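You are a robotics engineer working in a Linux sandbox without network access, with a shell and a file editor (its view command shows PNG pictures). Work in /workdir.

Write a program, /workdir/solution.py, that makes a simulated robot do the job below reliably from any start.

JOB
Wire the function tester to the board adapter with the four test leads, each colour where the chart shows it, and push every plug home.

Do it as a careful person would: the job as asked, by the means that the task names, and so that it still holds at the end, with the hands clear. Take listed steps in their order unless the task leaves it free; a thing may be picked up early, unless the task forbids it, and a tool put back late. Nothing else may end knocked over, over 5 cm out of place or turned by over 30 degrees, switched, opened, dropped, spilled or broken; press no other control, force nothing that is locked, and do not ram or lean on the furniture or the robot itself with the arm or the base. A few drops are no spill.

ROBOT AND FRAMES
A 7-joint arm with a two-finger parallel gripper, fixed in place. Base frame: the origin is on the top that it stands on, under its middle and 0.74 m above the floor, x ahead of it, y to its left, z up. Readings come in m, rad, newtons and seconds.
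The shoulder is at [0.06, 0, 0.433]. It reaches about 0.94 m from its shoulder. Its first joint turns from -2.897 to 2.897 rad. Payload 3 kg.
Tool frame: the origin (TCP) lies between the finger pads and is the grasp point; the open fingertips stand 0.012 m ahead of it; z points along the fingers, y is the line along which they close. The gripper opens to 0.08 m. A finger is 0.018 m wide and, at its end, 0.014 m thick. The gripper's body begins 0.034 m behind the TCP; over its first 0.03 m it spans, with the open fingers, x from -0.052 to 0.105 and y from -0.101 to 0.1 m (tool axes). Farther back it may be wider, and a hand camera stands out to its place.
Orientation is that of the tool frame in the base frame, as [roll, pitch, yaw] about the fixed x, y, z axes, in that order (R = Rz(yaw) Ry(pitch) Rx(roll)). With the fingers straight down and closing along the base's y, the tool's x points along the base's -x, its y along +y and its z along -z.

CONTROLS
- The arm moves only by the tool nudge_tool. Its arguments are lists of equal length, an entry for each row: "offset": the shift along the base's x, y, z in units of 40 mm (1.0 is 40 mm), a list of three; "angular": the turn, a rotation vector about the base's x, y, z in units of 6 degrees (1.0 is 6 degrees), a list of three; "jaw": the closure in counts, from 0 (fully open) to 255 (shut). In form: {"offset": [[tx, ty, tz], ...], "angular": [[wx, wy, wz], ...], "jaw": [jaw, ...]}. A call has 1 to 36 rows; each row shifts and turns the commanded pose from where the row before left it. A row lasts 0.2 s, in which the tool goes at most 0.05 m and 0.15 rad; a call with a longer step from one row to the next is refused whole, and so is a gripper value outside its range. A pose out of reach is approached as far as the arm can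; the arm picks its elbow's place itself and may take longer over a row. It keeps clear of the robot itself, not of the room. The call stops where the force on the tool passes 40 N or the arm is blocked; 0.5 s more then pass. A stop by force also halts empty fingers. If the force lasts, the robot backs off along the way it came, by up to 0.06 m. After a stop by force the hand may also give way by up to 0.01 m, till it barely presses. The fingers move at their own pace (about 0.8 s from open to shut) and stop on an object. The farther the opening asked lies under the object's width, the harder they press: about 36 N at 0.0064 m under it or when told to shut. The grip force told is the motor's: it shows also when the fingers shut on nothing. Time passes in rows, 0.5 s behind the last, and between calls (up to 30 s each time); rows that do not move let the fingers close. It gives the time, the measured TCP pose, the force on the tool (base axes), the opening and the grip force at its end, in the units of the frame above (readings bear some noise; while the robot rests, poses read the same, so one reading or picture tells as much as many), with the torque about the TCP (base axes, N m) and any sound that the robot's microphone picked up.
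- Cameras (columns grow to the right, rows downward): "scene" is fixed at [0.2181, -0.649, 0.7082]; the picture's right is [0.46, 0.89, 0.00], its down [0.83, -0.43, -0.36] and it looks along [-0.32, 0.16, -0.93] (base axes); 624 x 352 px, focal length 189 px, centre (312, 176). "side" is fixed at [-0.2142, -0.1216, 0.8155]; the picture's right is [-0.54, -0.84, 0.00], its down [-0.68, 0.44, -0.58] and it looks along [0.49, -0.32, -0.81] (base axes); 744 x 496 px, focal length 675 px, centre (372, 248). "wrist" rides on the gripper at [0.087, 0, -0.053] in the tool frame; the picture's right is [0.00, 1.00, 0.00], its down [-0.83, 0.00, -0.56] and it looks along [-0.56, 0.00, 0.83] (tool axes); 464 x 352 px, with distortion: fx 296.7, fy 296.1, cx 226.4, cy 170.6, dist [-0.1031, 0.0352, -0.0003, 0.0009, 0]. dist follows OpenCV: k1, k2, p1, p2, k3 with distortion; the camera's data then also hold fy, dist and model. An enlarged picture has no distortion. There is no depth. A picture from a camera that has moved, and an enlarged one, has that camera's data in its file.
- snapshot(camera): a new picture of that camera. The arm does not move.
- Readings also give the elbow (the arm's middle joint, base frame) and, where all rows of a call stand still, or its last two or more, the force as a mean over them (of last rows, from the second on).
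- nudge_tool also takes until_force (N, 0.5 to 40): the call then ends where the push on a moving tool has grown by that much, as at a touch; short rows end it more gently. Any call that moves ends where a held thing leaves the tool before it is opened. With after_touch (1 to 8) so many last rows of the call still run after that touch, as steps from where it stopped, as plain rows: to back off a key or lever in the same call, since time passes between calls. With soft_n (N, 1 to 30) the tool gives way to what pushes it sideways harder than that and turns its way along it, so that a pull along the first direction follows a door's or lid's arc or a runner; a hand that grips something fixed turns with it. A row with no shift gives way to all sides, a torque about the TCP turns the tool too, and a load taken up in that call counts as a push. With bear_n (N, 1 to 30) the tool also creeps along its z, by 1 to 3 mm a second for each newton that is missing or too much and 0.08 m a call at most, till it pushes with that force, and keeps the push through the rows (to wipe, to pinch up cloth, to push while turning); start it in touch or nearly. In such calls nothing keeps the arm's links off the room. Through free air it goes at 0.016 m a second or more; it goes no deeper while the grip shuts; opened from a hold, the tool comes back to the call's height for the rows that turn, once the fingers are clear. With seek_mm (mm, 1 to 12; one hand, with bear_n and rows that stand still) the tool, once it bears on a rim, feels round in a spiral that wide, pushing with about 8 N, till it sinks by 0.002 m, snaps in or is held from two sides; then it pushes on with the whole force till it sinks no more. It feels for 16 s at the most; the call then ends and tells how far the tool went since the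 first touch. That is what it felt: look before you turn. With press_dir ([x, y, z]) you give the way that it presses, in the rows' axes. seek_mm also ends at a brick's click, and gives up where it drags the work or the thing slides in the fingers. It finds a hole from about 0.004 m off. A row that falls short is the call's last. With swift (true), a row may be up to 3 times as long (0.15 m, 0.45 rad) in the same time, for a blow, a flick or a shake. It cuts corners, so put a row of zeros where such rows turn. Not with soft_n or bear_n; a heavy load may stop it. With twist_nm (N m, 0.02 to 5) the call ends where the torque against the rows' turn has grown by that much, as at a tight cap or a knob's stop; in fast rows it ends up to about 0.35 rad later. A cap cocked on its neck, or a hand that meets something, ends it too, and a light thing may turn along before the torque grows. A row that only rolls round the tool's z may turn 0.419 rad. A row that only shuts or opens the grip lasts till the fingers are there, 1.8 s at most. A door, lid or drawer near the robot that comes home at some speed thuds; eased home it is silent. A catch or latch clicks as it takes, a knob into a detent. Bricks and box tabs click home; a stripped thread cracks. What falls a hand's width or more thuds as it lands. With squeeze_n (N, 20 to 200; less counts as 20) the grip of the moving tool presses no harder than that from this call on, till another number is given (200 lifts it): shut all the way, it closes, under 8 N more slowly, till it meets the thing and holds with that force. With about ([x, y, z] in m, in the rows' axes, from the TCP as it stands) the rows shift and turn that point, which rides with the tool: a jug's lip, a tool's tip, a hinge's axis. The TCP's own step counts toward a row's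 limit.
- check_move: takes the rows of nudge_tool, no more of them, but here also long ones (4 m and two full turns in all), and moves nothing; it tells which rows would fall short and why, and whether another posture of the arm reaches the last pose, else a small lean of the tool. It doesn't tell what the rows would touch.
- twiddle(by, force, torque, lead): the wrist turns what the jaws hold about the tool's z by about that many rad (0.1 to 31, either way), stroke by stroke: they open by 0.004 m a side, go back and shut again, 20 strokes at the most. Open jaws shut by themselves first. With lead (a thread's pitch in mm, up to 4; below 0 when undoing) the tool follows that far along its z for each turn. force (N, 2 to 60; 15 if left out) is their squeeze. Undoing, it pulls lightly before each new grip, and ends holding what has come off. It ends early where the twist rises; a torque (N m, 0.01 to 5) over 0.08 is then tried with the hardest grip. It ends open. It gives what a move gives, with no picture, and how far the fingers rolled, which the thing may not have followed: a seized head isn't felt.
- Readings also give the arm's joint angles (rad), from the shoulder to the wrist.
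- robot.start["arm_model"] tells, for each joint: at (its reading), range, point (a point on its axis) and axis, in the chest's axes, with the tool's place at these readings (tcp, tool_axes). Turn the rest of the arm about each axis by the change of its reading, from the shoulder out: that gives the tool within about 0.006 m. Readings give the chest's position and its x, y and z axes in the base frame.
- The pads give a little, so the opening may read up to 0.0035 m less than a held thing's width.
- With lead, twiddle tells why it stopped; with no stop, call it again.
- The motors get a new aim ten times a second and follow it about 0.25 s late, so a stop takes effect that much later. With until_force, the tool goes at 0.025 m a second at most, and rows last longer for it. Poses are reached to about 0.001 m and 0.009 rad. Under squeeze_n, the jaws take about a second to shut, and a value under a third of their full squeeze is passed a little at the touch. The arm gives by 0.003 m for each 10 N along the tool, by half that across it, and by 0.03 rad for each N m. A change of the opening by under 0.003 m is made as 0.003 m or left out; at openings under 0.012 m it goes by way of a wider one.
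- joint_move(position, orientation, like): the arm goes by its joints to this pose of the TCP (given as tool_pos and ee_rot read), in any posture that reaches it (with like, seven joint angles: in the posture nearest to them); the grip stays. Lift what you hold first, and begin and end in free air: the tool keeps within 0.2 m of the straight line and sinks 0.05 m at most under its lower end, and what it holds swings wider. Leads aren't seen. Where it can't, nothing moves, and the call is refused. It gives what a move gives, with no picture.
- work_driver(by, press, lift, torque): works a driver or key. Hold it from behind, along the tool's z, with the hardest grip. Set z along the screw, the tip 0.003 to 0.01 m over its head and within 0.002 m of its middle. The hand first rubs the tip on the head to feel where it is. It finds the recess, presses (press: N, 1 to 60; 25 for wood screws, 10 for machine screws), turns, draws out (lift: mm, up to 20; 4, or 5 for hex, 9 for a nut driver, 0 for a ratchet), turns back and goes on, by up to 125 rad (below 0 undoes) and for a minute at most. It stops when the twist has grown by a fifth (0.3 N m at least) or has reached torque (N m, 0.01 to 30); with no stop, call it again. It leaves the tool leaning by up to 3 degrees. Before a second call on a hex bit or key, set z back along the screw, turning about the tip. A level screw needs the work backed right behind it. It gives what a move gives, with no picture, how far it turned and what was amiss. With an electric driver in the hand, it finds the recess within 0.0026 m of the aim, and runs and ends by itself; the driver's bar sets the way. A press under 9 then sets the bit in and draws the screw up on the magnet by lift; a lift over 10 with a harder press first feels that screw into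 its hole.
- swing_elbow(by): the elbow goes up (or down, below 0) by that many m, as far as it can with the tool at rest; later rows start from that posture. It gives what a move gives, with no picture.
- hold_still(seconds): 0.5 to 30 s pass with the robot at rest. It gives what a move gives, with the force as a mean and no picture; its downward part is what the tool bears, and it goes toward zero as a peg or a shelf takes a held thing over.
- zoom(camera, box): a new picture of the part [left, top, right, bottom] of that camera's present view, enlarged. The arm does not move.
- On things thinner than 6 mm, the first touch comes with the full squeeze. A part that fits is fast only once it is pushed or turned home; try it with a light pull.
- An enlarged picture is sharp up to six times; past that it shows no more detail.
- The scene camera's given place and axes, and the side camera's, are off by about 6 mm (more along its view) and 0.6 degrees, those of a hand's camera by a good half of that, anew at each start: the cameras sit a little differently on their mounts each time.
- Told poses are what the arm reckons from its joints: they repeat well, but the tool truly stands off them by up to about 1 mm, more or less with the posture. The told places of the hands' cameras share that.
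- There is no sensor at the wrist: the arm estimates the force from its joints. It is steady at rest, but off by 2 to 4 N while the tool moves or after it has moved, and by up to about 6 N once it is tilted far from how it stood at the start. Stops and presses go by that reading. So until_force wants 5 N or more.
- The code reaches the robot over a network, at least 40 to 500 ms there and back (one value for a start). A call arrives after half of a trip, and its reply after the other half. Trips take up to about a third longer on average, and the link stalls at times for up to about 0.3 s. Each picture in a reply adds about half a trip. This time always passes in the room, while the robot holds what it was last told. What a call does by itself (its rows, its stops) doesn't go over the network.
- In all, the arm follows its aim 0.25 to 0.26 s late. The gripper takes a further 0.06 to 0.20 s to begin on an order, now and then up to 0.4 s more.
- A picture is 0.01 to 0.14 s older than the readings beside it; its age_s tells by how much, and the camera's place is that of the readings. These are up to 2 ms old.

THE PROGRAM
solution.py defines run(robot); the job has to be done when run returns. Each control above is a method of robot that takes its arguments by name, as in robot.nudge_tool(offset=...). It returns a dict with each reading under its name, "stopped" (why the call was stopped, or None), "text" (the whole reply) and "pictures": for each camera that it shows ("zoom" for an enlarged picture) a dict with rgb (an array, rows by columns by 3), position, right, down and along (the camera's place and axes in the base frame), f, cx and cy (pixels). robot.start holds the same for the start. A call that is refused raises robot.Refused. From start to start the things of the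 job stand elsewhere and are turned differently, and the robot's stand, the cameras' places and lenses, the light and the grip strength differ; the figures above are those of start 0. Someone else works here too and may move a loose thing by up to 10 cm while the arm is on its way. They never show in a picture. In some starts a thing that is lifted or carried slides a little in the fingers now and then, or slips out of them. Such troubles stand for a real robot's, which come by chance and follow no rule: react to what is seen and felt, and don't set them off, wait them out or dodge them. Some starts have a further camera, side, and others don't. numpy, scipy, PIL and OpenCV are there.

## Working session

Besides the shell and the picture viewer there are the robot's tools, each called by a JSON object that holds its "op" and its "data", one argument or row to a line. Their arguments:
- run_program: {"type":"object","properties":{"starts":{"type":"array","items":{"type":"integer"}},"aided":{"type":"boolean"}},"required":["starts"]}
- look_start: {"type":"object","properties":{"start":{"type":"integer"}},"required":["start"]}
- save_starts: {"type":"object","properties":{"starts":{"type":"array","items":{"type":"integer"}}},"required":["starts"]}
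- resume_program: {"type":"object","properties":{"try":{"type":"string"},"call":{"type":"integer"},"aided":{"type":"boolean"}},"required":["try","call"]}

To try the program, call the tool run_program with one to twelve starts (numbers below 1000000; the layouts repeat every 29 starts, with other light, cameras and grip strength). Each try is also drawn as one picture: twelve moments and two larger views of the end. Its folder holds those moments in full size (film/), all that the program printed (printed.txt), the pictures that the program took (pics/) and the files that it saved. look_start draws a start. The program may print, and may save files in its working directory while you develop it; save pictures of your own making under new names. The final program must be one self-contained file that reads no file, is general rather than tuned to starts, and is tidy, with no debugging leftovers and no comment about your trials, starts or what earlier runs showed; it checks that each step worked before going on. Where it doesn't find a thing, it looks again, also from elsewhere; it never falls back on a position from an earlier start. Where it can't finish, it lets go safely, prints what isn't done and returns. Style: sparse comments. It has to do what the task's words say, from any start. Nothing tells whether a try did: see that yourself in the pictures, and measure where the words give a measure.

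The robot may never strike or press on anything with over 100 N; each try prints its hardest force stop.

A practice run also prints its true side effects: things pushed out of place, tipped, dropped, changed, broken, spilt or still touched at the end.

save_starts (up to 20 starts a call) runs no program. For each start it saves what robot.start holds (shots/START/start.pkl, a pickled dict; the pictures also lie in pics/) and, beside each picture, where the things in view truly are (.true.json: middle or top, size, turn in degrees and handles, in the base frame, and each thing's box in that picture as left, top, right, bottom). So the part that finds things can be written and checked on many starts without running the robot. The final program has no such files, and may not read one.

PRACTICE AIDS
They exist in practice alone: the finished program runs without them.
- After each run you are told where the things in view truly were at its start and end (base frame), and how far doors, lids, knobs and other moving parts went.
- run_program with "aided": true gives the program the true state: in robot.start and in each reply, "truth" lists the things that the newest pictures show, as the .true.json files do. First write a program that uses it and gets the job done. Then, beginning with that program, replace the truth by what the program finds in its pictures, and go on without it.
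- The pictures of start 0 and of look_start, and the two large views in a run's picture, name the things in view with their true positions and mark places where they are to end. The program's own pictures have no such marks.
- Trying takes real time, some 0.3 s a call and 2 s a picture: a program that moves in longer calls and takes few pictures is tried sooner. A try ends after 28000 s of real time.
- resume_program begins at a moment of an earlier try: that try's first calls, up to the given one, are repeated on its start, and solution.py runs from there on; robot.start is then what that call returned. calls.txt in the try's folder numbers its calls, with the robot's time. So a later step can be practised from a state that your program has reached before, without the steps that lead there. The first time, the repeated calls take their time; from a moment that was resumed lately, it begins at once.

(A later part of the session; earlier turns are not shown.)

```bash
cd /workdir/dev; cat p5_job.py; sed -n 1,200p p6_wire.py
```

```text
# ---------------------------------------------------------------- the job

# A plug is gripped this far behind its tip, with the hand tilted and the TCP at one of two heights.
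GRIP_AT, GRIP_TILT, LOW_GRIP, HIGH_GRIP = 0.037, 0.3, 0.0163, 0.0187
GRIP_GAP, TIGHT_GAP, CABLE_GRIP = 0.024, 0.018, 0.0132
PATIENCE, UNPLUGGING_COST = 50, 6
GRIP_ZONE = patch(range(-46, -24, 2), (-2, 2))
BETWEEN_FINGERS = patch(range(-50, -23, 2), range(-10, 11, 2))
UNDER_FINGERS = patch(range(-46, -23, 2), (*range(-28, -11, 2), *range(12, 29, 2)))
BEFORE_GRIP, BEHIND_GRIP = patch(range(-46, 3, 2), (-2, 2)), patch(range(-100, -47, 2), range(-8, 9, 4))
WAY_FORWARD = patch(range(-8, 33, 2), range(-12, 13, 4))
AROUND_CABLE = patch(range(-13, 14, 2), range(-25, 26, 2))
PULLS = np.concatenate([reach * bearing(np.arange(16) * np.pi / 8) for reach in (0.03, 0.05, 0.075, 0.1, 0.14, 0.2)])

# The fingers come down `landing` before the grip and slide to it; they draw the plug forward by `draw` before lifting.
Grasp = namedtuple("Grasp", "plug skew held gap landing draw risk")
Drag = namedtuple("Drag", "cost grip shift lift posture")


@dataclass(eq=False)
class Stage:
    """How a lead lies now or later: its open sockets, points on its cable and the moves that may follow."""
    colour: str
    sockets: list
    cable: np.ndarray
    moves: list


@dataclass(eq=False)
class Move:
    plug: Pose
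    socket: int
    cost: float
    after: Stage


def grip_of(plug):
    return plug.p - GRIP_AT * plug.R[..., 0]


def nearness(cable, points):
    """1 where a cable passes a point, falling to 0 well away from it."""
    gaps = np.linalg.norm((cable - points[..., None, :])[..., :2], axis=-1)
    return np.clip((0.06 - gaps.min(-1, initial=1)) / 0.04, 0, 1)


def nominal_grip(height):
    R = turn([0, 1, 0], np.pi - GRIP_TILT).T
    return Pose(R @ [GRIP_AT, 0, PLUG_HALF - height], R)


def swivelled(plug, angle):
    R = turn(UP, angle) @ plug.R
    return Pose(grip_of(plug) + GRIP_AT * R[..., 0], R)


def taking(grasp):
    """The tool's poses above the plug, landed, on the plug, out from under a cable, and up."""
    pick, ahead = tool_for(swivelled(grasp.plug, grasp.skew), grasp.held), grasp.plug.R[:, 0]
    return [shifted(pick, by) for by in (0.075 * UP, grasp.landing * ahead, 0,
                                         grasp.draw * ahead + 0.008 * UP, grasp.draw * ahead + 0.065 * UP)]


class Job:
    def __init__(self, robot):
        self.robot, self.arm = robot, Arm(robot)
        self.wrist = robot.start["pictures"]["wrist"]
        view, tool = View(self.wrist), self.arm.pose
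        self.mount = Pose((view.eye - tool.p) @ tool.R, tool.R.T @ view.axes)
        self.fix = np.zeros(6)
        self.wiring, self.depths, self.holding = {}, {}, None
        self.open, self.unchecked, self.unpressed, self.parked = set(), set(), set(), set()
        self.failed, self.tried, self.presses, self.cleared = [], Counter(), Counter(), Counter()

    def picture(self, target, half_width):
        """An enlarged hand-camera picture of the space round a point."""
        self.arm.settle()
        tool = self.arm.pose
        local = ((target - tool.p) @ tool.R - self.mount.p) @ self.mount.R
        size = np.array(self.wrist["rgb"].shape[1::-1])
        half = size / 2 * min(1, half_width * self.wrist["f"] / local[2] / (size[0] / 2))
        middle = np.clip([self.wrist["cx"], self.wrist["cy"]] + self.wrist["f"] * local[:2] / local[2],
                         half, size - half)
        box = np.round(np.r_[middle - half, middle + half]).astype(int).tolist()
        return View(self.robot.zoom(camera="wrist", box=box)["pictures"]["zoom"], self.fix)

    def viewpoint(self, target, distance, heading, slant, lean=0.0):
        """The tool's pose that shows the target above the fingers, seen aslant from behind the heading."""
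        axes = turn(heading, lean) @ hand_axes(heading, slant - 0.46)
        sight = turn(heading, lean) @ (np.sin(slant) * heading - np.cos(slant) * UP)
        return Pose(target - distance * sight - axes @ self.mount.p, axes)

    def look(self, target, distance, heading, slant, half_width, swings=(0, 0.5, -0.5)):
        away = np.sign(np.cross(heading, UP) @ (target - self.arm.pivots[0]))
        options = [self.viewpoint(target, distance, turn(UP, swing) @ heading, slant + more, away * lean)
                   for lean, more in ((0, 0), (0.2, 0), (0.4, 0.1), (0.6, 0.2)) for swing in swings]
        return self.picture(target, half_width) if self.arm.travel(options) else None

    def board_sightings(self):
        """Places where the circuit board may be: first from the start's pictures, then looking round."""
        pictures = self.robot.start["pictures"]
        for step in range(7):
            boards = [board for picture in pictures.values() for board in find_boards(View(picture))]
            yield from sorted(boards, key=by_cost)[:2]
            spot = np.array([*self.arm.pose.p[:2], 0.42])
            self.arm.travel([Pose(spot, hand_axes(bearing(step * np.pi / 3), 0))])
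            self.arm.settle()
            pictures = {name: self.robot.snapshot(camera=name)["pictures"][name] for name in pictures}

    def find_boxes(self):
        for _, centre, _ in self.board_sightings():
            heading = flat(centre - self.arm.pose.p)
            view = self.look(centre, 0.45, heading, 0.1, 0.4, swings=(0, 0.8, -0.8, 1.6, -1.6, 2.4, -2.4))
            boards = find_boards(view) if view else []
            if not boards:
                continue
            _, centre, axis = min(boards, key=by_cost)
            inward = back_of(view, centre, axis)
            if inward is None:
                continue
            adapter = centre * [1, 1, 0] - 0.04 * inward + SOCKET_HEIGHT * UP
            if self.measure_sockets([adapter - BOX_SPACING * np.cross(inward, UP), adapter], inward):
                return
            self.arm.obstacles = list(STAND)
        raise GiveUp("the tester and the adapter were not found")

    def place_boxes(self, middles, inward):
        self.inward, self.along = inward, np.cross(inward, UP)
        self.origin = np.mean(middles, axis=0) * [1, 1, 0]
        axes = np.stack([self.along, inward, UP], 1)
        tester, adapter = (middle * [1, 1, 0] for middle in middles)
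        self.boxes = [Block(tester + axes @ [0, 0.05, 0.035], (0.113, 0.05, 0.035), axes),
                      Block(adapter + axes @ [0, 0.05, 0.035], (0.108, 0.05, 0.035), axes),
                      Block(adapter + axes @ [0, 0.05, 0.075], (0.063, 0.043, 0.006), axes),
                      Block(adapter + axes @ [0, 0.05, 0.08], (0.08, 0.014, 0.01), axes),
                      Block(adapter + axes @ [0, 0.065, 0.1], (0.05, 0.02, 0.02), axes)]
        chart = Block(self.origin + axes @ [0, 0.25, 0.1], (0.28, 0.09, 0.16), turn(self.along, -0.33) @ axes)
        walls = [Block(self.origin + axes @ [0, 0.46, 0.5], (1.5, 0.1, 1.0), axes),
                 Block(self.origin + axes @ [0.7, 0, 0.5], (0.1, 1.5, 1.0), axes)]
        self.arm.obstacles = [*STAND, *self.boxes, chart, *walls]

    def measure_sockets(self, middles, inward):
        self.place_boxes(middles, inward)
        sightings = []
        for box in (1, 0):
            seen = 0
            for distance, slant, swing, lean in ((0.3, 0.85, 0, 0), (0.26, 1.15, 0, 0), (0.25, 0.95, 0.5, 0),
                                                 (0.25, 0.95, -0.5, 0), (0.25, 0.9, 0, 0.35), (0.25, 0.9, 0, -0.35),
                                                 (0.33, 1.0, 0.25, 0), (0.33, 1.0, -0.25, 0)):
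                pose = self.viewpoint(middles[box], distance, turn(UP, swing) @ inward, slant, lean)
                if seen >= 5 or not self.arm.travel([pose]):
                    continue
                view = self.picture(middles[box], 0.13)
                pixels = find_sockets(view, middles[box], inward, light=box == 0)
                if pixels is not None:
                    seen += 1
                    sightings.append((view.picture, box, pixels))
                    points = view.onto(pixels, SOCKET_HEIGHT * UP)
                    middles[box], inward = points.mean(0), np.cross(UP, flat(points[-1] - points[0]))
            if seen < 2:
                return False
        rows, self.fix, misfit = adjust(sightings, [[*middle[:2], angle_of(inward), middle[2]] for middle in middles])
        self.sockets = np.concatenate([socket_row(*row) for row in rows])
        self.place_boxes([self.sockets[2], self.sockets[7]], np.cross(UP, flat(self.sockets[9] - self.sockets[0])))
        self.entries = np.repeat(bearing(rows[:, 2]), 5, axis=0)
        return misfit < 0.0008

    def study_chart(self):
        centre = self.origin + 0.216 * self.inward + 0.13 * UP
        for distance, slant, aside in ((0.48, 1.0, 0), (0.55, 0.9, 0), (0.45, 1.1, 0.06), (0.45, 1.1, -0.06)):
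            view = self.look(centre - 0.04 * self.inward + aside * self.along, distance, self.inward, slant, 0.3)
            wiring = view and read_chart(view, centre, self.along, turn(self.along, -0.33) @ UP)
            if wiring:
                self.wiring, self.open = wiring, set(wiring)
                return
        raise GiveUp("the chart could not be read")

    def plug_at(self, socket, depth=PIN, roll=0.0, height=0.0):
        entry = self.entries[socket]
        return Pose(self.sockets[socket] + depth * entry + height * UP, turn(entry, roll) @ level(entry))

    def seated(self, without=None):
        return [plug_block(self.plug_at(socket)) for socket in set(self.wiring) - self.open - {without}]

    def anchors(self, colour):
        return [self.plug_at(socket) for socket in set(self.wiring) - self.open if self.wiring[socket] == colour]

    def open_for(self, colour):
        return sorted(socket for socket in self.open if self.wiring[socket] == colour)

    def away(self, socket):
        return np.sign(self.along @ (self.sockets[socket] - self.arm.pivots[0]))

    def insertion(self, socket, held):
        """The tool's poses above the socket, before it and with the plug home."""
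        return [tool_for(self.plug_at(socket, depth, self.rolls[socket], height), held)
                for depth, height in ((-0.015, 0.04), (-0.015, 0), (PIN, 0))]

    def room(self, pose, gap, plugs):
        return np.minimum(self.arm.hand_room(pose, plugs), finger_room(pose, gap, plugs))

    def plan_sockets(self):
        """Near the stand the hand must lean away from it, and then needs some other sockets empty."""
        self.rolls, self.needs_empty, self.show_poses, held = {}, {}, {}, nominal_grip(LOW_GRIP)
        for socket in self.wiring:
            best = (np.inf, 0)
            for roll in np.arange(0, 0.7, 0.05):
                self.rolls[socket] = self.away(socket) * roll
                poses = self.insertion(socket, held)
                cost = 3 * roll + 300 * max(0, 0.01 - min(self.arm.hand_room(pose) for pose in poses))
                if cost < best[0]:
                    best = min(best, (cost + self.arm.route(poses)[1] / 3, self.rolls[socket]))
            self.rolls[socket] = best[1]
            self.needs_empty[socket] = {
                other for other in self.wiring if other != socket and 0.002 > min(
                    self.room(pose, 0.02, [plug_block(self.plug_at(other))]) for pose in self.insertion(socket, held))}
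            for aside in (0, 0.05, 0.1, 0.15):
                spot = self.sockets[socket] - 0.13 * self.inward + self.away(socket) * aside * self.along
                pose = self.show_poses[socket] = Pose(spot + 0.05 * UP, hand_axes(self.inward, -0.25))
                if self.arm.hand_room(pose) > 0.03 and self.arm.route([pose])[1] < 1.5:
                    break

    def screens(self):
        return [*STAND, *self.boxes, *self.seated(), *finger_blocks(self.arm.pose, self.arm.gap)]

    def survey(self):
        """The bench's map and the loose plugs by colour; looks from more places while some are missing."""
        bench = Bench(self.origin, self.inward, {self.wiring[socket] for socket in set(self.wiring) - self.open})
        side = np.sign(self.along @ (self.arm.pose.p - self.origin) + 1e-9)
        rounds = (((0.29, -0.15), (0, -0.18), (-0.29, -0.15)),
                  ((-0.15, -0.25), (0.15, -0.25), (0.38, -0.24), (0.36, 0), (-0.36, 0), (-0.38, -0.24)))
        self.arm.set_gap(0.08)
        for places, scatter in zip(rounds, (0.01, 0.04)):
            for u, n in places + self.arm.rng.uniform(-scatter, scatter, np.shape(places)):
                view = self.look(self.origin + side * u * self.along + n * self.inward, 0.43, self.inward, 0, 0.3)
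                if view:
                    bench.add(view, self.screens())
            loose = {colour: bench.plugs(colour, len(self.open_for(colour))) for colour in COLOURS}
            if sum(map(len, loose.values())) == len(self.open):
                break
        for colour, plugs in loose.items():
            if len(plugs) == len(self.open_for(colour)) - 1:
                plugs += filter(None, [bench.far_end(colour, (plugs + self.anchors(colour))[0])])
        bench.pins = np.reshape([(plug.p, front_of(plug)) for plugs in loose.values() for plug in plugs], (-1, 3))
        return bench, loose

    def look_closely(self, bench, colour, plug, partners):
        """Adds a look from straight above a plug to the map; gives the plug as it is then seen, or None."""
        view = self.look(plug_block(plug).centre, 0.24, self.inward, 0, 0.1)
        if view:
            bench.add(view, self.screens())
        found = bench.plugs(colour, 1 + len(partners))
        return min((seen for seen in found if all(apart(seen, plug) < apart(seen, other) or apart(seen, other) > 0.03
                                                  for other in partners)), key=partial(apart, plug), default=None)

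    def cramped(self, plug, seated):
        """For one or many plug poses: how hard it is for the arm to get at the plug."""
        pick = tool_for(plug, nominal_grip(LOW_GRIP))
        radius = np.linalg.norm((pick.p - self.arm.pivots[0])[..., :2], axis=-1)
        return (100 * np.maximum(0, 0.02 - self.room(pick, GRIP_GAP, seated + self.boxes[:2]))
                + 25 * np.maximum(0, np.abs(radius - 0.51) - 0.21))

    def laid_cable(self, colour):
        """Roughly where a lead will lie when both its plugs are in."""
        a, b = (boot_of(self.plug_at(socket)) for socket, its in self.wiring.items() if its == colour)
        t, span = np.linspace(0, 1, 60)[:, None], np.linalg.norm(b - a)
        sag = 0.54 * np.sqrt(max(0, LEAD_LENGTH ** 2 - span ** 2)) * self.inward
        pinch = 0.47 * (span - 0.16) * unit(b - a)
        return ((1 - t) ** 3 * a + t ** 3 * b
                + 3 * t * (1 - t) * ((1 - t) * (a + pinch) + t * (b - pinch) - sag))

    def foresee(self, bench, colour, plugs):
        """A lead as it lies, with all the ways to go on with it."""
        sockets, done = self.open_for(colour), Stage(colour, [], self.laid_cable(colour), [])

        def move(plug, socket, after, extra=0):
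            cost = np.linalg.norm(self.sockets[socket] - plug.p) + min(3, self.cramped(plug, self.seated()))
            return Move(plug, socket, cost + extra, after)

        stage = Stage(colour, sockets, bench.spots(colour), [])
        if len(plugs) == 1:
            stage.moves = [move(plugs[0], socket, done) for socket in sockets]
        if len(plugs) == 2:
            halves = [bench.cable(colour, plug)[:22] for plug in plugs]
            for (a, b), (socket, rest) in product(((0, 1), (1, 0)), (sockets, sockets[::-1])):
                plug, partner, goal = plugs[a], plugs[b], self.plug_at(socket)
                grip, home = grip_of(plug), grip_of(goal)
                chain = np.r_[[grip], spaced(np.r_[halves[a], halves[b][::-1]], 0.025), [front_of(partner)]]
                path = np.r_[np.linspace(grip, home - 0.09 * self.inward, 11), [home - 0.045 * self.inward, home]]
                turns = wrap(angle_of(goal.R[:, 0]) - angle_of(plug.R[:, 0])) * np.minimum(1, np.arange(13) / 10)
                (cable,), ends = dragged(chain, (path - grip)[:, None], turns[:, None])
                moved, cable = Pose(ends.p[0], ends.R[0]), spaced(cable, 0.005)
                spans = np.array([plug.p - partner.p, goal.p - partner.p, goal.p - self.sockets[rest]])
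                swaps = np.count_nonzero(np.diff(np.sign(spans @ self.along)))
                extra = swaps + 3 * nearness(cable[:60], grip_of(moved)) + 10 * apart(moved, partner)
                stage.moves.append(move(plug, socket, Stage(colour, [rest], cable, [move(moved, rest, done)]), extra))
        return stage

    def blocks(self, socket, later):
        return any(socket in self.needs_empty[other] for other in later)

    def plan_moves(self, bench, loose):
        """The insertions that can come next, first those by which the fewest plugs get covered or swept along."""
        crossings = {colour: bench.crossings(colour, plugs) for colour, plugs in loose.items() if plugs}

        @lru_cache(None)
        def hindrance(stage, move):
            under = crossings[move.after.colour][stage.colour]
            swept = (nearness(stage.cable, under) * (1 - nearness(move.after.cable, under))).max(initial=0)
            return (100 * self.blocks(move.socket, stage.sockets) + 0.1 * (len(stage.sockets) == 1)
                    + (3 if len(stage.sockets) < 2 else 1) * nearness(stage.cable, grip_of(move.plug))
                    + 3 * swept * bool(stage.sockets))

        def options(stages):
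            for i, stage in enumerate(stages):
                for move in stage.moves:
                    cost = move.cost + sum(hindrance(other, move) for other in stages if other is not stage)
                    yield cost + remaining((*stages[:i], move.after, *stages[i + 1:])), move

        @lru_cache(None)
        def remaining(stages):
            return min((cost for cost, _ in options(stages)), default=0)

        ranked = sorted(options([self.foresee(bench, colour, loose[colour]) for colour in COLOURS]), key=by_cost)
        return [(cost, move) for cost, move in ranked if not self.blocks(move.socket, self.open)]

    def plan_grasp(self, bench, colour, plug):
        """A grip that leaves all cables outside the fingers, which may have to push one off the plug.

        It is higher where a cable lies flat beside the plug, and narrow where the fingers must press one down."""
        def crossed(layer, pose, zone):
            return bench.under(layer, pose, zone).max() > 0.6

        fingers = Block(grip_of(plug), (0.013, 0.026, 0.01), plug.R)
        if self.failures_at(plug.p) > 1 or (distance_to(fingers, bench.pins) < 0).any():
            return None
        others, fixed = bench.others(colour), self.seated() + self.boxes[:2]
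        hanging = [other for other in bench.hanging if other != colour]
        before = crossed(others, plug, BEFORE_GRIP)
        behind = any(crossed(np.minimum(others, bench.layer(other)), plug, BEHIND_GRIP) for other in hanging)
        at_box = (self.origin - plug.p) @ self.inward < 0.05
        penned = behind and (before or at_box or crossed(others, plug, WAY_FORWARD))
        landings = [-back for back in (0.012, 0.022, 0.032) if not behind]
        grips = [*product((LOW_GRIP, HIGH_GRIP), (0, 0.2, -0.2), [GRIP_GAP], [0]),
                 *product([LOW_GRIP], [0], [GRIP_GAP], landings),
                 *product([HIGH_GRIP], [0], [TIGHT_GAP], [0, *landings])]
        for height, skew, gap, landing in grips:
            draw = 0 if penned else 0.04 * behind - 0.03 * bool(before or landing)
            grasp = Grasp(plug, skew, nominal_grip(height), gap, landing, draw, 3 * penned + 2.5 * (gap == TIGHT_GAP))
            axis, poses = shifted(plug, landing * plug.R[:, 0]), taking(grasp)
            obstacles = bench.tall if height == HIGH_GRIP else bench.anything
            in_the_way = (crossed(obstacles, swivelled(axis, skew), UNDER_FINGERS)
                          or any(crossed(bench.layer(other) * (bench.ahead < HANGING), axis, BETWEEN_FINGERS)
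                                 for other in hanging if other != "black"))
            if not (crossed(others, axis, GRIP_ZONE) or in_the_way and gap == GRIP_GAP
                    or min(self.room(pose, gap, fixed) for pose in poses) < 0.002 or self.arm.route(poses)[1] > 6):
                return grasp
        return None

    def failures_at(self, spot):
        return sum(np.linalg.norm(spot - other) < 0.012 for other in self.failed)

    def way(self, first, last, long_way=False):
        """A clear chain of tool poses from one pose to another, or None."""
        swing = wrap(angle_of(last.R[:, 1]) - angle_of(first.R[:, 1]))
        if long_way:
            swing -= np.copysign(2 * np.pi, swing)
```

```bash
cd /workdir/dev; sed -n 200,640p p6_wire.py
```

```text
            swing -= np.copysign(2 * np.pi, swing)
        rest = Rotation.from_matrix((turn(UP, swing) @ first.R).T @ last.R).as_rotvec()
        count = int(max(np.linalg.norm(last.p - first.p) / 0.08, abs(swing) / 0.4, np.linalg.norm(rest) / 0.25))
        for arch in (0, 0.035, 0.07):
            poses = [Pose(first.p + t * (last.p - first.p) + arch * (t < 1) * UP,
                          turn(UP, t * swing) @ first.R @ Rotation.from_rotvec(t * rest).as_matrix())
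                     for t in np.linspace(0, 1, count + 2)[1:]]
            if all(self.arm.hand_room(pose) > 0.012 for pose in poses[:-1]):
                return poses
        return None

    def plan_pickup(self, grasp, socket):
        """The posture above the plug from which it can be carried to the socket, or None; and the added risk.

        Turning the long way round may wind the cable round the fingers."""
        poses = taking(grasp)
        for long_way in (False, False, True):
            way = self.way(poses[-1], self.show_poses[socket], long_way)
            chain = way and self.arm.route(poses + way)[0]
            if chain:
                return chain[0], 1.5 * long_way
        return None, 0

    def sight_plug(self, colour, guess, spread, half_width, **manner):
        view = self.picture(guess.p - BODY_MIDDLE * guess.R[:, 0], half_width)
        return fit_plug(view, colour, guess, spread, finger_blocks(self.arm.pose, self.arm.gap), **manner)

    def take(self, colour, grasp, posture):
        arm = self.arm
        arm.set_gap(grasp.gap + 0.03 * abs(grasp.skew))
        if not arm.reach(posture):
            raise Setback("the plug was not reached")
        plug, match = self.sight_plug(colour, grasp.plug, (0.004, 0.004, 0, 0, 0, 0.1), 0.07)
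        ahead, aside, _ = seen_from(grasp.plug, plug).p
        if match < 0.6 or abs(aside) > 0.008 or abs(ahead) > 0.015:
            raise Setback("the plug does not lie where it was seen")
        # Seen aslant, a plug that lies on a cable seems farther off than it is.
        plug = shifted(plug, (np.clip(ahead, -0.002, 0.002) - ahead) * plug.R[:, 0])
        _, landed, pick, *lifting = taking(grasp._replace(plug=plug))
        self.shut_on_plug(*(landed, pick)[:1 + bool(grasp.landing)])
        self.holding = pick
        for pose in lifting:
            self.check_hold(arm.slide(pose, 0.005, until_force=12))

    def shut_on_plug(self, *poses):
        arm, across = self.arm, poses[0].R[:, 1]
        if not (arm.can_slide(poses[0]) and arm.slide(shifted(poses[0], 0.025 * unit(UP - across[2] * across)))
                and all(arm.slide(pose, 0.004, until_force=8) or arm.near(pose, 0.003, 0.05) for pose in poses)):
            raise Setback("the fingers did not get round the plug")
        arm.set_gap(0)
        if not 0.0105 < arm.gap < 0.018:
            raise Setback("the fingers did not close on the plug alone")

    def check_hold(self, arrived=True):
        if self.arm.gap < 0.009:
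            self.holding = None
            raise Setback("the plug slipped out")
        if not arrived:
            raise Setback("the hand was stopped on its way")

    def carry(self, goal, onward=()):
        for long_way in (False, False, False, False, True, True):
            way = self.way(self.arm.pose, goal, long_way)
            chain = way and self.arm.route([*way, *onward], holding=True)[0]
            if chain:
                for q in chain[:len(way)]:
                    self.check_hold(self.arm.to_posture(q))
                return
        raise Setback("no way was found for the plug")

    def in_hand(self, colour, held):
        """How the plug really lies between the fingers."""
        expected = carried_by(self.arm.pose, held)
        # A twisted cable may stand its plug on edge, and the fingers then hold it by its edges.
        roll = np.interp(self.arm.gap, (0.0128, 0.0162, 0.0173), (0, 0.45, np.pi / 4))
        spread = (0.003, 0.001, 0.003, 0, 0.1, 0)
        plug, match = self.sight_plug(colour, expected, spread, 0.04, roll=roll, grazing=True)
        self.check_hold()
        slid = seen_from(expected, plug)
        if match < 0.75 or abs(slid.R[2, 0]) > 0.3 or np.linalg.norm(slid.p) > 0.016:
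            raise Setback("the plug has slid too far in the fingers")
        return carried_by(held, Pose(slid.p * [1, 0, 1], slid.R))

    def depth_in(self, socket, plug):
        return (plug.p - self.sockets[socket]) @ self.entries[socket]

    def advance(self, socket, held, depth, step, **guards):
        """Moves along the socket's axis till the pin is that deep; gives the depth that it reached."""
        arm = self.arm
        rest = depth - self.depth_in(socket, carried_by(arm.aim, held))
        arm.slide(shifted(arm.aim, rest * self.entries[socket]), step, **guards)
        self.check_hold()
        return self.depth_in(socket, carried_by(arm.pose, held))

    def enter(self, socket, held):
        """Gets the pin into the socket, feeling for it if the pin meets the rim."""
        arm, before = self.arm, self.insertion(socket, held)[1]
        self.check_hold(arm.can_slide(before) and arm.slide(before, 0.005, until_force=10))
        self.advance(socket, held, -0.005, 0.004, until_force=8)
        depth = self.advance(socket, held, 0.01, 0.0012, until_force=7)
        if depth < 0.0035:
            self.advance(socket, held, depth - 0.003, 0.002)
            arm.feel(bear_n=20, seek_mm=5, press_dir=self.entries[socket].tolist())
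        if self.depth_in(socket, carried_by(arm.pose, held)) > 0.0035:
            self.push_home(socket, held, (23, 32))
        self.check_hold()
        depth, *aside = seen_from(self.plug_at(socket, 0), carried_by(arm.pose, held)).p
        if "snap" not in arm.heard and (depth < 0.0055 or np.hypot(*aside) > 0.006):
            self.advance(socket, held, -0.015, 0.004)
            raise Setback("the pin did not find the socket")

    def push_home(self, socket, held, forces):
        for force in forces:
            if "snap" not in self.arm.heard:
                pushing = -np.dot(self.arm.reply["wrist_force"], self.entries[socket])
                self.advance(socket, held, PIN + 0.018, 0.001, until_force=float(np.clip(force - pushing, 5, force)))

    def connect(self, socket, grasp, posture):
        colour = self.wiring[socket]
        self.failed.append(grasp.plug.p)
        self.take(colour, grasp, posture)
        self.carry(self.show_poses[socket], self.insertion(socket, grasp.held)[:1])
        held = self.in_hand(colour, grasp.held)
        self.tried[socket] += 1
        # A picture may mislead the same way each time.
        if self.tried[socket] % 3 == 0:
            held = grasp.held
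        above, *onward = self.insertion(socket, held)
        if min(self.room(pose, 0.013, self.seated()) for pose in onward) < -0.002:
            raise Setback("the hand has no room at the socket")
        self.carry(above, onward)
        self.arm.heard.discard("snap")
        self.enter(socket, held)
        self.holding, self.failed, self.depths[socket], self.presses[socket] = None, [], PIN, 0
        self.open.remove(socket)
        self.parked.discard(socket)
        self.unchecked.add(socket // 5)
        if not self.open:
            self.unchecked, self.unpressed = {0, 1}, set(self.wiring)
        elif "snap" in self.arm.heard:
            self.unchecked.clear()

    def is_home(self, socket):
        return socket not in self.open and self.depths[socket] > PIN - 0.002

    def grip_in(self, socket):
        """The tool's pose on a plug that is in its socket, or None where the hand has no room."""
        pose = tool_for(self.plug_at(socket, min(PIN, self.depths[socket]), self.rolls[socket]), nominal_grip(LOW_GRIP))
        return pose if self.room(pose, 0.02, self.seated(without=socket)) > -0.001 else None

    def regrip(self, socket):
        arm, pose = self.arm, self.grip_in(socket)
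        home = self.insertion(socket, nominal_grip(LOW_GRIP))[2]
        routes = (arm.route([shifted(pose, 0.06 * UP), pose, home]) for _ in range(5))
        arm.set_gap(0.02)
        if not any(chain and arm.reach(chain[0]) for chain, _ in routes):
            raise Setback("the plug was not reached")
        try:
            self.shut_on_plug(pose)
        finally:
            if arm.gap < 0.006:
                self.open.add(socket)
                del self.depths[socket]

    def press(self, socket):
        """Pushes a plug as far as it goes; takes out one that stays short, as a cable may be pinched behind it."""
        self.unpressed.remove(socket)
        self.presses[socket] = 0 if self.is_home(socket) else self.presses[socket] + 1
        if all(other // 5 != socket // 5 for other in self.unpressed):
            self.unchecked.add(socket // 5)
        jammed = self.presses[socket] > 2 and self.can_unplug(socket)
        spot = jammed and self.parking_place(self.survey()[0], socket, self.sockets[socket])
        if spot:
            self.unplug(socket, spot, self.wiring[socket])
        elif self.grip_in(socket):
            self.regrip(socket)
            self.arm.heard.discard("snap")
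            self.push_home(socket, nominal_grip(LOW_GRIP), (18,) if self.is_home(socket) else (23, 32))

    def unplug(self, socket, spot, freed):
        """Draws a plug out again, to lie at the spot till the lead of the freed colour is in."""
        held = nominal_grip(LOW_GRIP)
        self.failed.append(self.sockets[socket])
        self.regrip(socket)
        self.unchecked.add(socket // 5)
        if self.advance(socket, held, -0.012, 0.002) > -0.005:
            raise Setback("the plug did not come out")
        self.holding = tool_for(spot, held)
        self.open.add(socket)
        self.unpressed.discard(socket)
        self.parked = (self.parked - set(self.open_for(freed))) | {socket}
        del self.depths[socket]

    def review(self, box):
        """Looks at a box's plugs from above, to see how deep each is in its socket."""
        self.arm.set_gap(0.08)
        view = self.look(self.sockets[5 * box + 2] - 0.035 * self.inward, 0.25, self.inward, 0.1, 0.12)
        if not view:
            raise Setback("the plugs could not be looked at")
        screens = [*STAND[:2], *self.boxes, *finger_blocks(self.arm.pose, self.arm.gap)]
        for socket in [socket for socket in self.depths if socket // 5 == box]:
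            colour, guess = self.wiring[socket], self.plug_at(socket, PIN - 0.002, self.rolls[socket])
            plug, match = fit_plug(view, colour, guess, (0.004, 0.001, 0, 0, 0, 0), screens, self.seated())
            self.depths[socket] = pin_depth(view, colour, self.sockets[socket], self.entries[socket])
            if match < 0.5 or self.depth_in(socket, plug) < 0.001:
                self.open.add(socket)
                self.unpressed.discard(socket)
            else:
                if not self.is_home(socket) and self.presses[socket] < 5:
                    self.unpressed.add(socket)
                self.open.discard(socket)
        self.unchecked.remove(box)

    def let_go(self):
        """Lays down a plug that is still held, opens the hand a little and draws it back."""
        arm = self.arm
        if self.holding is not None:
            pick = self.holding
            try:
                arm.slide(shifted(arm.pose, UP * max(0, 0.08 - arm.pose.p[2])))
                self.carry(shifted(pick, 0.07 * UP))
            except Setback:
                pass
            if self.holding is not None:
                arm.slide(shifted(arm.pose, UP * (pick.p[2] + 0.002 - arm.pose.p[2])), 0.005, until_force=8)
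            self.holding = None
        if not arm.near(arm.aim, 0.002, 1):
            arm.slide(arm.pose, 0.004)
        if arm.jaw == 255:
            arm.set_gap(max(0.02, arm.gap + 0.006))
        if arm.pose.p[2] < 0.09:
            arm.slide(shifted(arm.pose, -0.085 * arm.pose.R[:, 2]))

    def from_edge(self, points):
        return BENCH_DEPTH + (points - self.origin) @ self.inward

    def resting_cost(self, bench, colour, plugs, clearances):
        """For many poses of a plug: how hard it would be to take it from there, now or later."""
        to_others, to_tall = (bench.under(gaps, plugs, patch((-46, -37, -28), (0,))).min(-1) for gaps in clearances)
        later = [self.laid_cable(other) for other in COLOURS if other != colour and self.open_for(other)]
        seats = [plug_block(self.plug_at(socket)) for socket in set(self.wiring) - set(self.open_for(colour))]
        return (self.cramped(plugs, seats) + 5 * np.clip((0.05 - to_tall) / 0.03, 0, 1)
                + 2 * np.clip(1 - to_others / 0.04, 0, 1) + 0.7 * nearness(np.reshape(later, (-1, 3)), grip_of(plugs))
                + 0.5 * (1 - plugs.R[..., 0] @ self.inward)
                + 60 * np.maximum(0, 0.07 - self.from_edge(grip_of(plugs))))

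    def drags(self, bench, colour, plug, partners, coming):
        """Ways to draw a plug by its cable to a free place, away from a coming cable: (cost, grip pose, shift)."""
        cable, own, others = bench.cable(colour, plug), bench.layer(colour), bench.others(colour)
        clearances, anchors = bench.clearances(colour, np.r_[[plug.p], cable[:20]]), self.anchors(colour)
        to_edge = np.inf if anchors else max(0, self.from_edge(cable).min())
        for i in range(2, min(len(cable) - 1, 31), 2):
            run, ends = flat(cable[i - 1] - cable[i + 1]), cable[i] + PULLS
            spot, beside = Pose(cable[i], level(run)), np.abs(AROUND_CABLE[:, 1]) > 0.0075
            if (bench.under(others, spot, AROUND_CABLE).max() > 0.5 or bench.at(own, cable[i - 1:i + 2]).min() < 0.3
                    or bench.under(own, spot, AROUND_CABLE[beside]).max() > 0.6
                    or self.from_edge(cable[i]) < 0.025):
                continue
            steps = np.linspace(0.1, 1, 10)[:, None, None] * PULLS
            chain = np.r_[spaced(cable[i::-1], 0.02), [front_of(plug)]]
            _, plugs = dragged(chain, steps, np.zeros(steps.shape[:2]))
            cost = (self.resting_cost(bench, colour, plugs, clearances) + 5 * nearness(coming, grip_of(plugs))
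                    + 0.04 * i + 3 * np.linalg.norm(PULLS, axis=1) + 15 * np.maximum(0, -PULLS @ self.inward - to_edge))
            sweeping = sum(weight * np.clip(2 - bench.at(gaps, cable[i] + steps).min(0) / 0.01, 0, 1)
                           for weight, gaps in zip((6, 3), clearances))
            allowed = ((unit(PULLS) @ run < 0.3) | (i < 5)) & (np.linalg.norm(plugs.p - plug.p, axis=1) > 0.02)
            for points in (ends, plugs.p):
                allowed &= (self.from_edge(points) > 0.03) & (np.abs((points - self.origin) @ self.along) < 0.42)
            for boot in map(boot_of, partners + anchors):
                slack = max(0.8 * (LEAD_LENGTH - 0.01 * i), np.linalg.norm(cable[i] - boot))
                cost += (200 if anchors else 20) * np.maximum(0, np.linalg.norm(ends - boot, axis=1) - slack)
            for swing, tilt in product((0, 0.5, -0.5, np.pi, np.pi + 0.5, np.pi - 0.5), (0, 0.4, -0.4)):
                axes = hand_axes(turn(UP, swing) @ run, tilt)
                grip = Pose((cable[i] - 0.01 * axes[:, 2]) * [1, 1, 0] + (CABLE_GRIP + 0.007 * abs(tilt)) * UP, axes)
                if self.failures_at(grip.p):
                    continue
                rooms = [self.room(shifted(grip, t * PULLS), 0.02, self.seated() + self.boxes[:2]) for t in (0, 0.5, 1)]
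                for k in np.flatnonzero(allowed & (cost < 10) & (np.min(rooms, 0) > 0.003)):
                    yield cost[k] + sweeping[k] + 0.8 * abs(np.sin(swing)) + 2 * abs(tilt), grip, PULLS[k]

    def plan_drag(self, bench, colour, plug, partners, coming=np.empty((0, 3))):
        unreachable = []
        for cost, grip, shift in sorted(self.drags(bench, colour, plug, partners, coming), key=by_cost):
            if sum(grip is other for other in unreachable) < 2 and len(unreachable) < 80:
                chain, strain = self.arm.route([shifted(grip, by) for by in (0.08 * UP, 0, shift / 2, shift)])
                if strain < 4:
                    # A plug that hangs over the bench's edge would catch on it unless it is lifted.
                    return Drag(cost, grip, shift, 0.09 * (self.from_edge(plug_block(plug).centre) < 0.015), chain[0])
                unreachable.append(grip)
        return None

    def drag(self, grip, shift, lift, posture):
        arm = self.arm
        self.failed.append(grip.p)
        arm.set_gap(0.02)
        if not (arm.reach(posture) and arm.can_slide(grip) and arm.slide(shifted(grip, 0.015 * UP))):
            raise Setback("the cable was not reached")
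        arm.slide(grip, 0.0015, until_force=8)
        if arm.pose.p[2] < grip.p[2] + 0.0015:
            arm.set_gap(0)
        if not 0.0008 < arm.gap < 0.0048:
            raise Setback("the cable was not caught")
        for by in (0, lift * UP + shift / 4, shift) if lift else (0, shift):
            goal = shifted(grip, by + 0.006 * UP)
            if not (arm.can_slide(goal) and arm.slide(goal, 0.005, until_force=10 if lift else 7)):
                back = 0 if lift else np.clip((arm.pose.p - grip.p) @ unit(shift), 0, 0.025)
                arm.slide(shifted(arm.pose, -back * unit(shift)), 0.005)
                raise Setback("the cable was not drawn all the way")

    def plan_clearing(self, bench, loose, move):
        """A drag that first frees another lead's plug, which would be hard to get at after this move."""
        drags, bare = [], Bench(self.origin, self.inward, set())
        for colour in COLOURS:
            for plug in loose[colour] * (colour != self.wiring[move.socket] and self.cleared[colour] < 3):
                trouble = 5 * nearness(move.after.cable, grip_of(plug))
                if self.cramped(plug, self.seated()) > 1 and not self.plan_grasp(bare, colour, plug):
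                    trouble += 5
                drag = trouble > 3.2 and self.plan_drag(bench, colour, plug, but(loose[colour], plug), move.after.cable)
                if drag and drag.cost < trouble:
                    drags.append((drag.cost - trouble, colour, drag))
        _, colour, drag = min(drags, key=by_cost, default=(0, None, None))
        self.cleared[colour] += 1
        return drag

    def can_unplug(self, socket):
        return (self.needs_empty[socket] <= self.parked and self.grip_in(socket) is not None
                and self.failures_at(self.sockets[socket]) < 2)

    def parking_place(self, bench, socket, avoid):
        """A free place for a socket's plug that takes its cable away from a point, or None."""
        colour = self.wiring[socket]
        other, = (end for end, its in self.wiring.items() if its == colour and end != socket)
        tether = boot_of(self.plug_at(other))
        boots = bench.points[250:480:15, 150:950:15].reshape(-1, 1, 3)
        headings = bearing(angle_of(boots - tether) + np.linspace(-1.2, 1.2, 5))
        plugs = Pose(boots + BOOT_END * headings, level(headings))
        cables = np.linspace(tether, boots, 12)
        cost = (self.resting_cost(bench, colour, plugs, bench.clearances(colour, tether[None]))
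                + 30 * np.abs(np.linalg.norm(boots - tether, axis=2) - 0.65 * LEAD_LENGTH)
                + 40 * np.maximum(0, 0.15 - np.linalg.norm((cables - avoid)[..., :2], axis=-1).min(0))
                + 5 * np.linalg.norm(boots - self.sockets[socket], axis=2)
                - np.sum(headings * flat(boots - tether), -1))
        out = self.insertion(socket, nominal_grip(LOW_GRIP))[0]
        for index in zip(*np.unravel_index(cost.argsort(axis=None)[:60], cost.shape)):
            spot = Pose(plugs.p[index], plugs.R[index])
            pick = tool_for(spot, nominal_grip(LOW_GRIP))
            way = self.way(out, shifted(pick, 0.07 * UP))
            if way and self.arm.route([way[-1], pick])[1] < 3 and self.arm.route([out, *way])[0]:
                return spot
        return None

    def plan_unplugging(self, bench, colour, point):
        """The step that takes out the plug whose lead is most in the way of this colour at a point, or None."""
        def remoteness(socket):
            shown = (bench.layer(self.wiring[socket]) > 0.8) & (self.wiring[socket] != colour)
            gap = np.linalg.norm(bench.points[shown] - point, axis=1).min(initial=0.05)
            return np.linalg.norm(self.sockets[socket] - point) + 5 * gap + 0.05 * self.tried[socket]

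        sockets = list(filter(self.can_unplug, set(self.wiring) - self.open))
        if not sockets or len(self.parked) > 3:
            return None
        socket = min(sockets, key=remoteness)
        spot = self.parking_place(bench, socket, point)
        return spot and partial(self.unplug, socket, spot, colour)

    def step(self):
        """Puts in the next plug, or first draws a plug free, or takes out one whose lead pens it in."""
        bench, loose = self.survey()
        tried, options, waiting = set(), [], self.parked if self.open - self.parked else ()
        for cost, move in self.plan_moves(bench, loose):
            if id(move.plug) in tried or move.socket in waiting or any(option[0] <= cost for option in options):
                continue
            tried.add(id(move.plug))
            colour = self.wiring[move.socket]
            partners = but(loose[colour], move.plug)
            plug = self.look_closely(bench, colour, move.plug, partners)
            grasp = plug and self.plan_grasp(bench, colour, plug)
            posture, risk = self.plan_pickup(grasp, move.socket) if grasp else (None, 0)
            if posture is not None:
                options.append((cost + grasp.risk + risk, partial(self.connect, move.socket, grasp, posture), move))
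            if posture is None or grasp.risk:
                drag = self.plan_drag(bench, colour, plug or move.plug, partners)
                if drag:
                    options.append((cost + 0.7 * drag.cost, partial(self.drag, *drag[1:]), None))
                unplugging = self.plan_unplugging(bench, colour, grip_of(plug or move.plug))
                if unplugging:
                    options.append((cost + UNPLUGGING_COST, unplugging, None))
        if not options:
            self.failed, self.parked, self.unchecked = [], set(), {socket // 5 for socket in self.depths}
            raise Setback("no plug can be taken or drawn free")
        _, action, move = min(options, key=by_cost)
        drag = move and self.plan_clearing(bench, loose, move)
        if drag:
            self.drag(*drag[1:])
        else:
            action()

    def wire(self):
        self.find_boxes()
        self.study_chart()
        self.plan_sockets()
        fewest, patience = len(self.open), PATIENCE
        while self.unchecked or self.unpressed or self.open:
            if not patience:
                raise GiveUp("no more headway was made")
            try:
                if self.unchecked:
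                    self.review(min(self.unchecked))
                elif self.unpressed:
                    self.press(min(self.unpressed))
                else:
                    self.step()
            except (Setback, self.robot.Refused) as setback:
                print(f"Trying again: {setback}.")
            self.let_go()
            if "pop" in self.arm.heard:
                self.arm.heard.remove("pop")
                self.unchecked = {0, 1}
            patience = PATIENCE if len(self.open) < fewest else patience - 1
            fewest = min(fewest, len(self.open))

    def report(self):
        missing = [f"{colour} in {SOCKET_NAMES[socket]}" for socket, colour in sorted(self.wiring.items())
                   if not self.is_home(socket)]
        if not self.wiring:
            print("Not done: no lead is plugged in.")
        elif missing:
            print(f"Not done: {', '.join(missing)}.")
        else:
            print("Done: all plugs are home.")


def run(robot):
    job = Job(robot)
    try:
        job.wire()
    except Exception as reason:
        print(f"Stopping: {reason}.")
        with suppress(robot.Refused):
            job.let_go()
    job.report()
```

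```bash
cd /workdir/dev; cat dbg.py | head -120; cat ev.sh tr.sh; ls ../runs | tail -15
```

```text
# ---- development logging
import pickle, time, traceback
np.set_printoptions(precision=3, suppress=True, linewidth=200)
_run = run
def run(robot):
    LOG = []; out = open('trace.txt', 'w'); state = {}
    def say(*a): out.write(' '.join(map(str, a)) + '\n'); out.flush()
    def brief(v):
        if isinstance(v, Pose): return f'P{np.round(v.p*1000,1).tolist()}'
        if isinstance(v, np.ndarray): return str(np.round(v,3).tolist())
        if isinstance(v, float): return f'{v:.4g}'
        if isinstance(v, (tuple, list)): return '(' + ','.join(brief(x) for x in v) + ')'
        if isinstance(v, dict): return '{' + ','.join(f'{k}:{brief(x)}' for k, x in v.items()) + '}'
        return str(v)[:60] if isinstance(v, (str, int, bool, set, np.generic, type(None))) else type(v).__name__
    stack = []
    def wrap_(cls, name, quiet=False):
        f = getattr(cls, name)
        def g(self, *a, **k):
            if cls is Job: state['job'] = self
            if not quiet: say('  ' * (len(stack) - 1) + '>', name, brief(a) if name in ('connect','drag','sight_plug','press','unplug') else '')
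            if name == 'drag' and self.cleared.total() > state.get('cl', 0): say('  CLEARING', 'x')
            if name in ('drag', 'connect', 'unplug'):
                state['cl'] = self.cleared.total()
                b = state['survey'][0]; px = lambda p: tuple(int(x) for x in (p - b.corner) @ b.axes * 1000)
                p, q = (a[0].p, a[0].p + a[1]) if name == 'drag' else (self.sockets[a[0]], a[1].p) if name == 'unplug' else (a[1].plug.p, self.sockets[a[0]])
                cv2.arrowedLine(state['im'], px(p), px(q), (255, 0, 255) if name != 'connect' else (0, 200, 200), 2)
                cv2.imwrite(f'map{state["n"]:02d}.png', state['im'][50:560, 30:1070, ::-1]); state['drags'] = state.get('drags', 0) + (name == 'drag') + 100 * (name == 'unplug')
            stack.append(name)
            try:
                r = f(self, *a, **k)
            except Setback as e:
                say('  ' * len(stack), '!', e, self.arm.q) if not hasattr(e,'told') else 0; e.told=1; raise
            except Exception:
                if name == 'wire': say(traceback.format_exc()); real_print(traceback.format_exc()[-500:])
                raise
            finally: stack.pop()
            if name == 'review': say('  depths', {s: round(float(x) * 1000, 1) for s, x in self.depths.items() if s // 5 == a[0]}, self.open)
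            if name == 'survey': state['survey'] = r; state['n'] = state.get('n', 0) + 1; say('  MAP', state['n'], 'missing' * (len(self.open) - sum(map(len, r[1].values()))))
            if r is not None and not quiet and name != 'survey': say('  ' * len(stack) + '<', name, brief(r))
            if name == 'picture':
                LOG.append(dict(stack=list(stack), picture=r.picture, tool=tuple(self.arm.pose), gap=self.arm.gap, fix=self.fix, truth=state.get('truth'), args=state.get('args'), open=set(self.open), n=state.get('n', 0)))
                if 'sight_plug' in stack: say('  ' * len(stack), 'pic', len(LOG) - 1)
            if name == 'plan_sockets': say(brief(self.rolls), self.needs_empty)
            if name in ('survey', 'look_closely'):
                b, loose = state['survey']
                im = (255 * (1 - b.layers @ np.array([[0,1,1],[0,.2,1],[1,.7,0],[1,1,1]]))).clip(0, 255).astype(np.uint8)
                im[~np.isfinite(b.range)] = (200, 255, 200)
                for c in COLOURS:
                    for pl in loose[c]:
                        cv2.polylines(im, [np.round((pl.p + np.array([[0,0,0],[-.014,.009,0],[-.048,.009,0],[-.048,-.009,0],[-.014,-.009,0]]) @ pl.R.T - b.corner) @ b.axes * 1000).astype(np.int32)], True, (0,160,0), 2)
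                state['im'] = im
                cv2.imwrite(f'map{state["n"]:02d}.png', im[50:560, 30:1070, ::-1])
            return r
        setattr(cls, name, g)
    for n in 'plan_sockets survey look_closely take carry in_hand enter let_go connect drag sight_plug press review wire unplug unjam'.split():
        if hasattr(Job, n): wrap_(Job, n)
    wrap_(Job, 'picture', True)
    for n in ('sight_plug', 'in_hand'):
        def keep(f):
            def g(self, *a, **k):
                state['args'] = [tuple(x) if isinstance(x, Pose) else x for x in a] + [k.get('roll', 0)]
                return f(self, *a, **k)
            return g
        setattr(Job, n, keep(getattr(Job, n)))
    class Spy:
        Refused = robot.Refused; start = robot.start; count = 0
        def __getattr__(self, name):
            def call(**k):
                Spy.count += 1
                try: r = getattr(robot, name)(**k)
                except robot.Refused as e:
                    say('   REFUSED', name, str(e)[:200], state['job'].arm.q, np.array(k.get('like', 0))); raise
                if 'truth' in r and name in ('zoom', 'snapshot'): state['truth'] = r['truth']
                if name == 'check_move':
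                    if 'fall short' in r['text']: say('   SHORT', r['text'][:200])
                elif name == 'nudge_tool' or r.get('stopped'):
                    j = state.get('job'); heard = [l for l in r['text'].split('\n') if 'heard' in l or 'sank' in l or 'first touch' in l]
                    extra = {a: b for a, b in k.items() if a in ('until_force', 'seek_mm')}
                    say('  ' * len(stack), f'#{Spy.count} t{r["time"]:.0f}', name[:5], extra or '', np.round(np.array(r['tool_pos']) * 1000, 1), 'F', np.round(r['wrist_force'], 1), 'gap', round(r['finger_gap'] * 1000, 1), (r['stopped'] or '')[:70], [h[:160] for h in heard] or '')
                return r
            return call
    global print
    said = []; import builtins; real_print = builtins.print
    def print(text):
        if text not in said: real_print(text)
        said.append(text)
    try:
        _run(Spy())
    except Exception:
        say(traceback.format_exc()); print(traceback.format_exc()[-400:])
    finally:
        j = state.get('job')
        pickle.dump(dict(log=LOG, **{k: getattr(j, k, None) for k in ('fix', 'origin', 'inward', 'sockets', 'entries', 'wiring')}), open('log.pkl', 'wb'))
        real_print('END open', j and j.open, 'time', j and j.arm.reply['time'], 'calls', Spy.count, 'setbacks', len(said), 'drags', state.get('drags'))
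sh /workdir/dev/tr.sh $1 | grep -v "^ *#" | grep -v "look_closely\|> wire\|> enter\|sight_plug\|plan_sockets\|set(),\|File \|r = f\|raise \|Traceback" | sed 's/^ *REFUSED.*/REF/; s/^> drag (P\[\([-0-9]*\)[.0-9]*, \([-0-9]*\).*\],\[\([-0-9.]*\), \([-0-9.]*\), [-0.]*\],\([.0-9]*\),.*/drag \1,\2 by \3,\4 \5/; s/^> connect (\([0-9]\),(P\[\([-0-9]*\)[.0-9]*, \([-0-9]*\)[^]]*\],\([-0-9.]*\),P\[[^,]*, [^,]*, \([^]]*\)\],\([^)]*\)).*/con\1 \2,\3 \4 h\5 \6/; s/ \[[-0-9. ]*\]$//; s/^> unplug (\([0-9]\),P.\([-0-9]*\)[.0-9]*, \([-0-9]*\).*/UNPLUG\1 \2,\3/; s/> review//; s/> press /pr/; s/ h20.3 0.024,0,0,0$//' | cut -c1-90 | paste -sd' ' | sed 's/ MAP/\n/g; s/  */ /g; s/\( REF\)\{2,\}/ REF+/g' | cut -c1-${2:-330}
# compact trace: tr.sh run [from to]
grep -v "> survey\|> choose\| pic \|gap 80.. *$\|gap 79.. *$\|in_hand\|> carry\|> take\|> let_go\|> sight_plug\|study_chart\|plan_leans" /workdir/runs/$1/trace.txt | sed -e 's/stopped in row \([0-9]*\): the force on the tool changed by as much as was.\{0,5\}/STOP\1 /; s/nudge //; s/until_force/uf/; s/  */ /g; s/, 6.5\]/]/g; s/\(\.[0-9]\)[0-9]\{4,\}/\1/g' | sed -e 's/^\(> connect ([0-9],P\[[^]]*\],[-0-9.]*\),P\[[^,]*, [^,]*, \([^]]*\)\].*/\1 h\2/' | cut -c1-${4:-210} | sed -n "${2:-1},${3:-1000}p"
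033_start146
033_start148
033_start159
034_start134
034_start135
034_start136
034_start140
034_start144
034_start145
034_start147
034_start156
034_start157
034_start168
034_start170
034_start177
```

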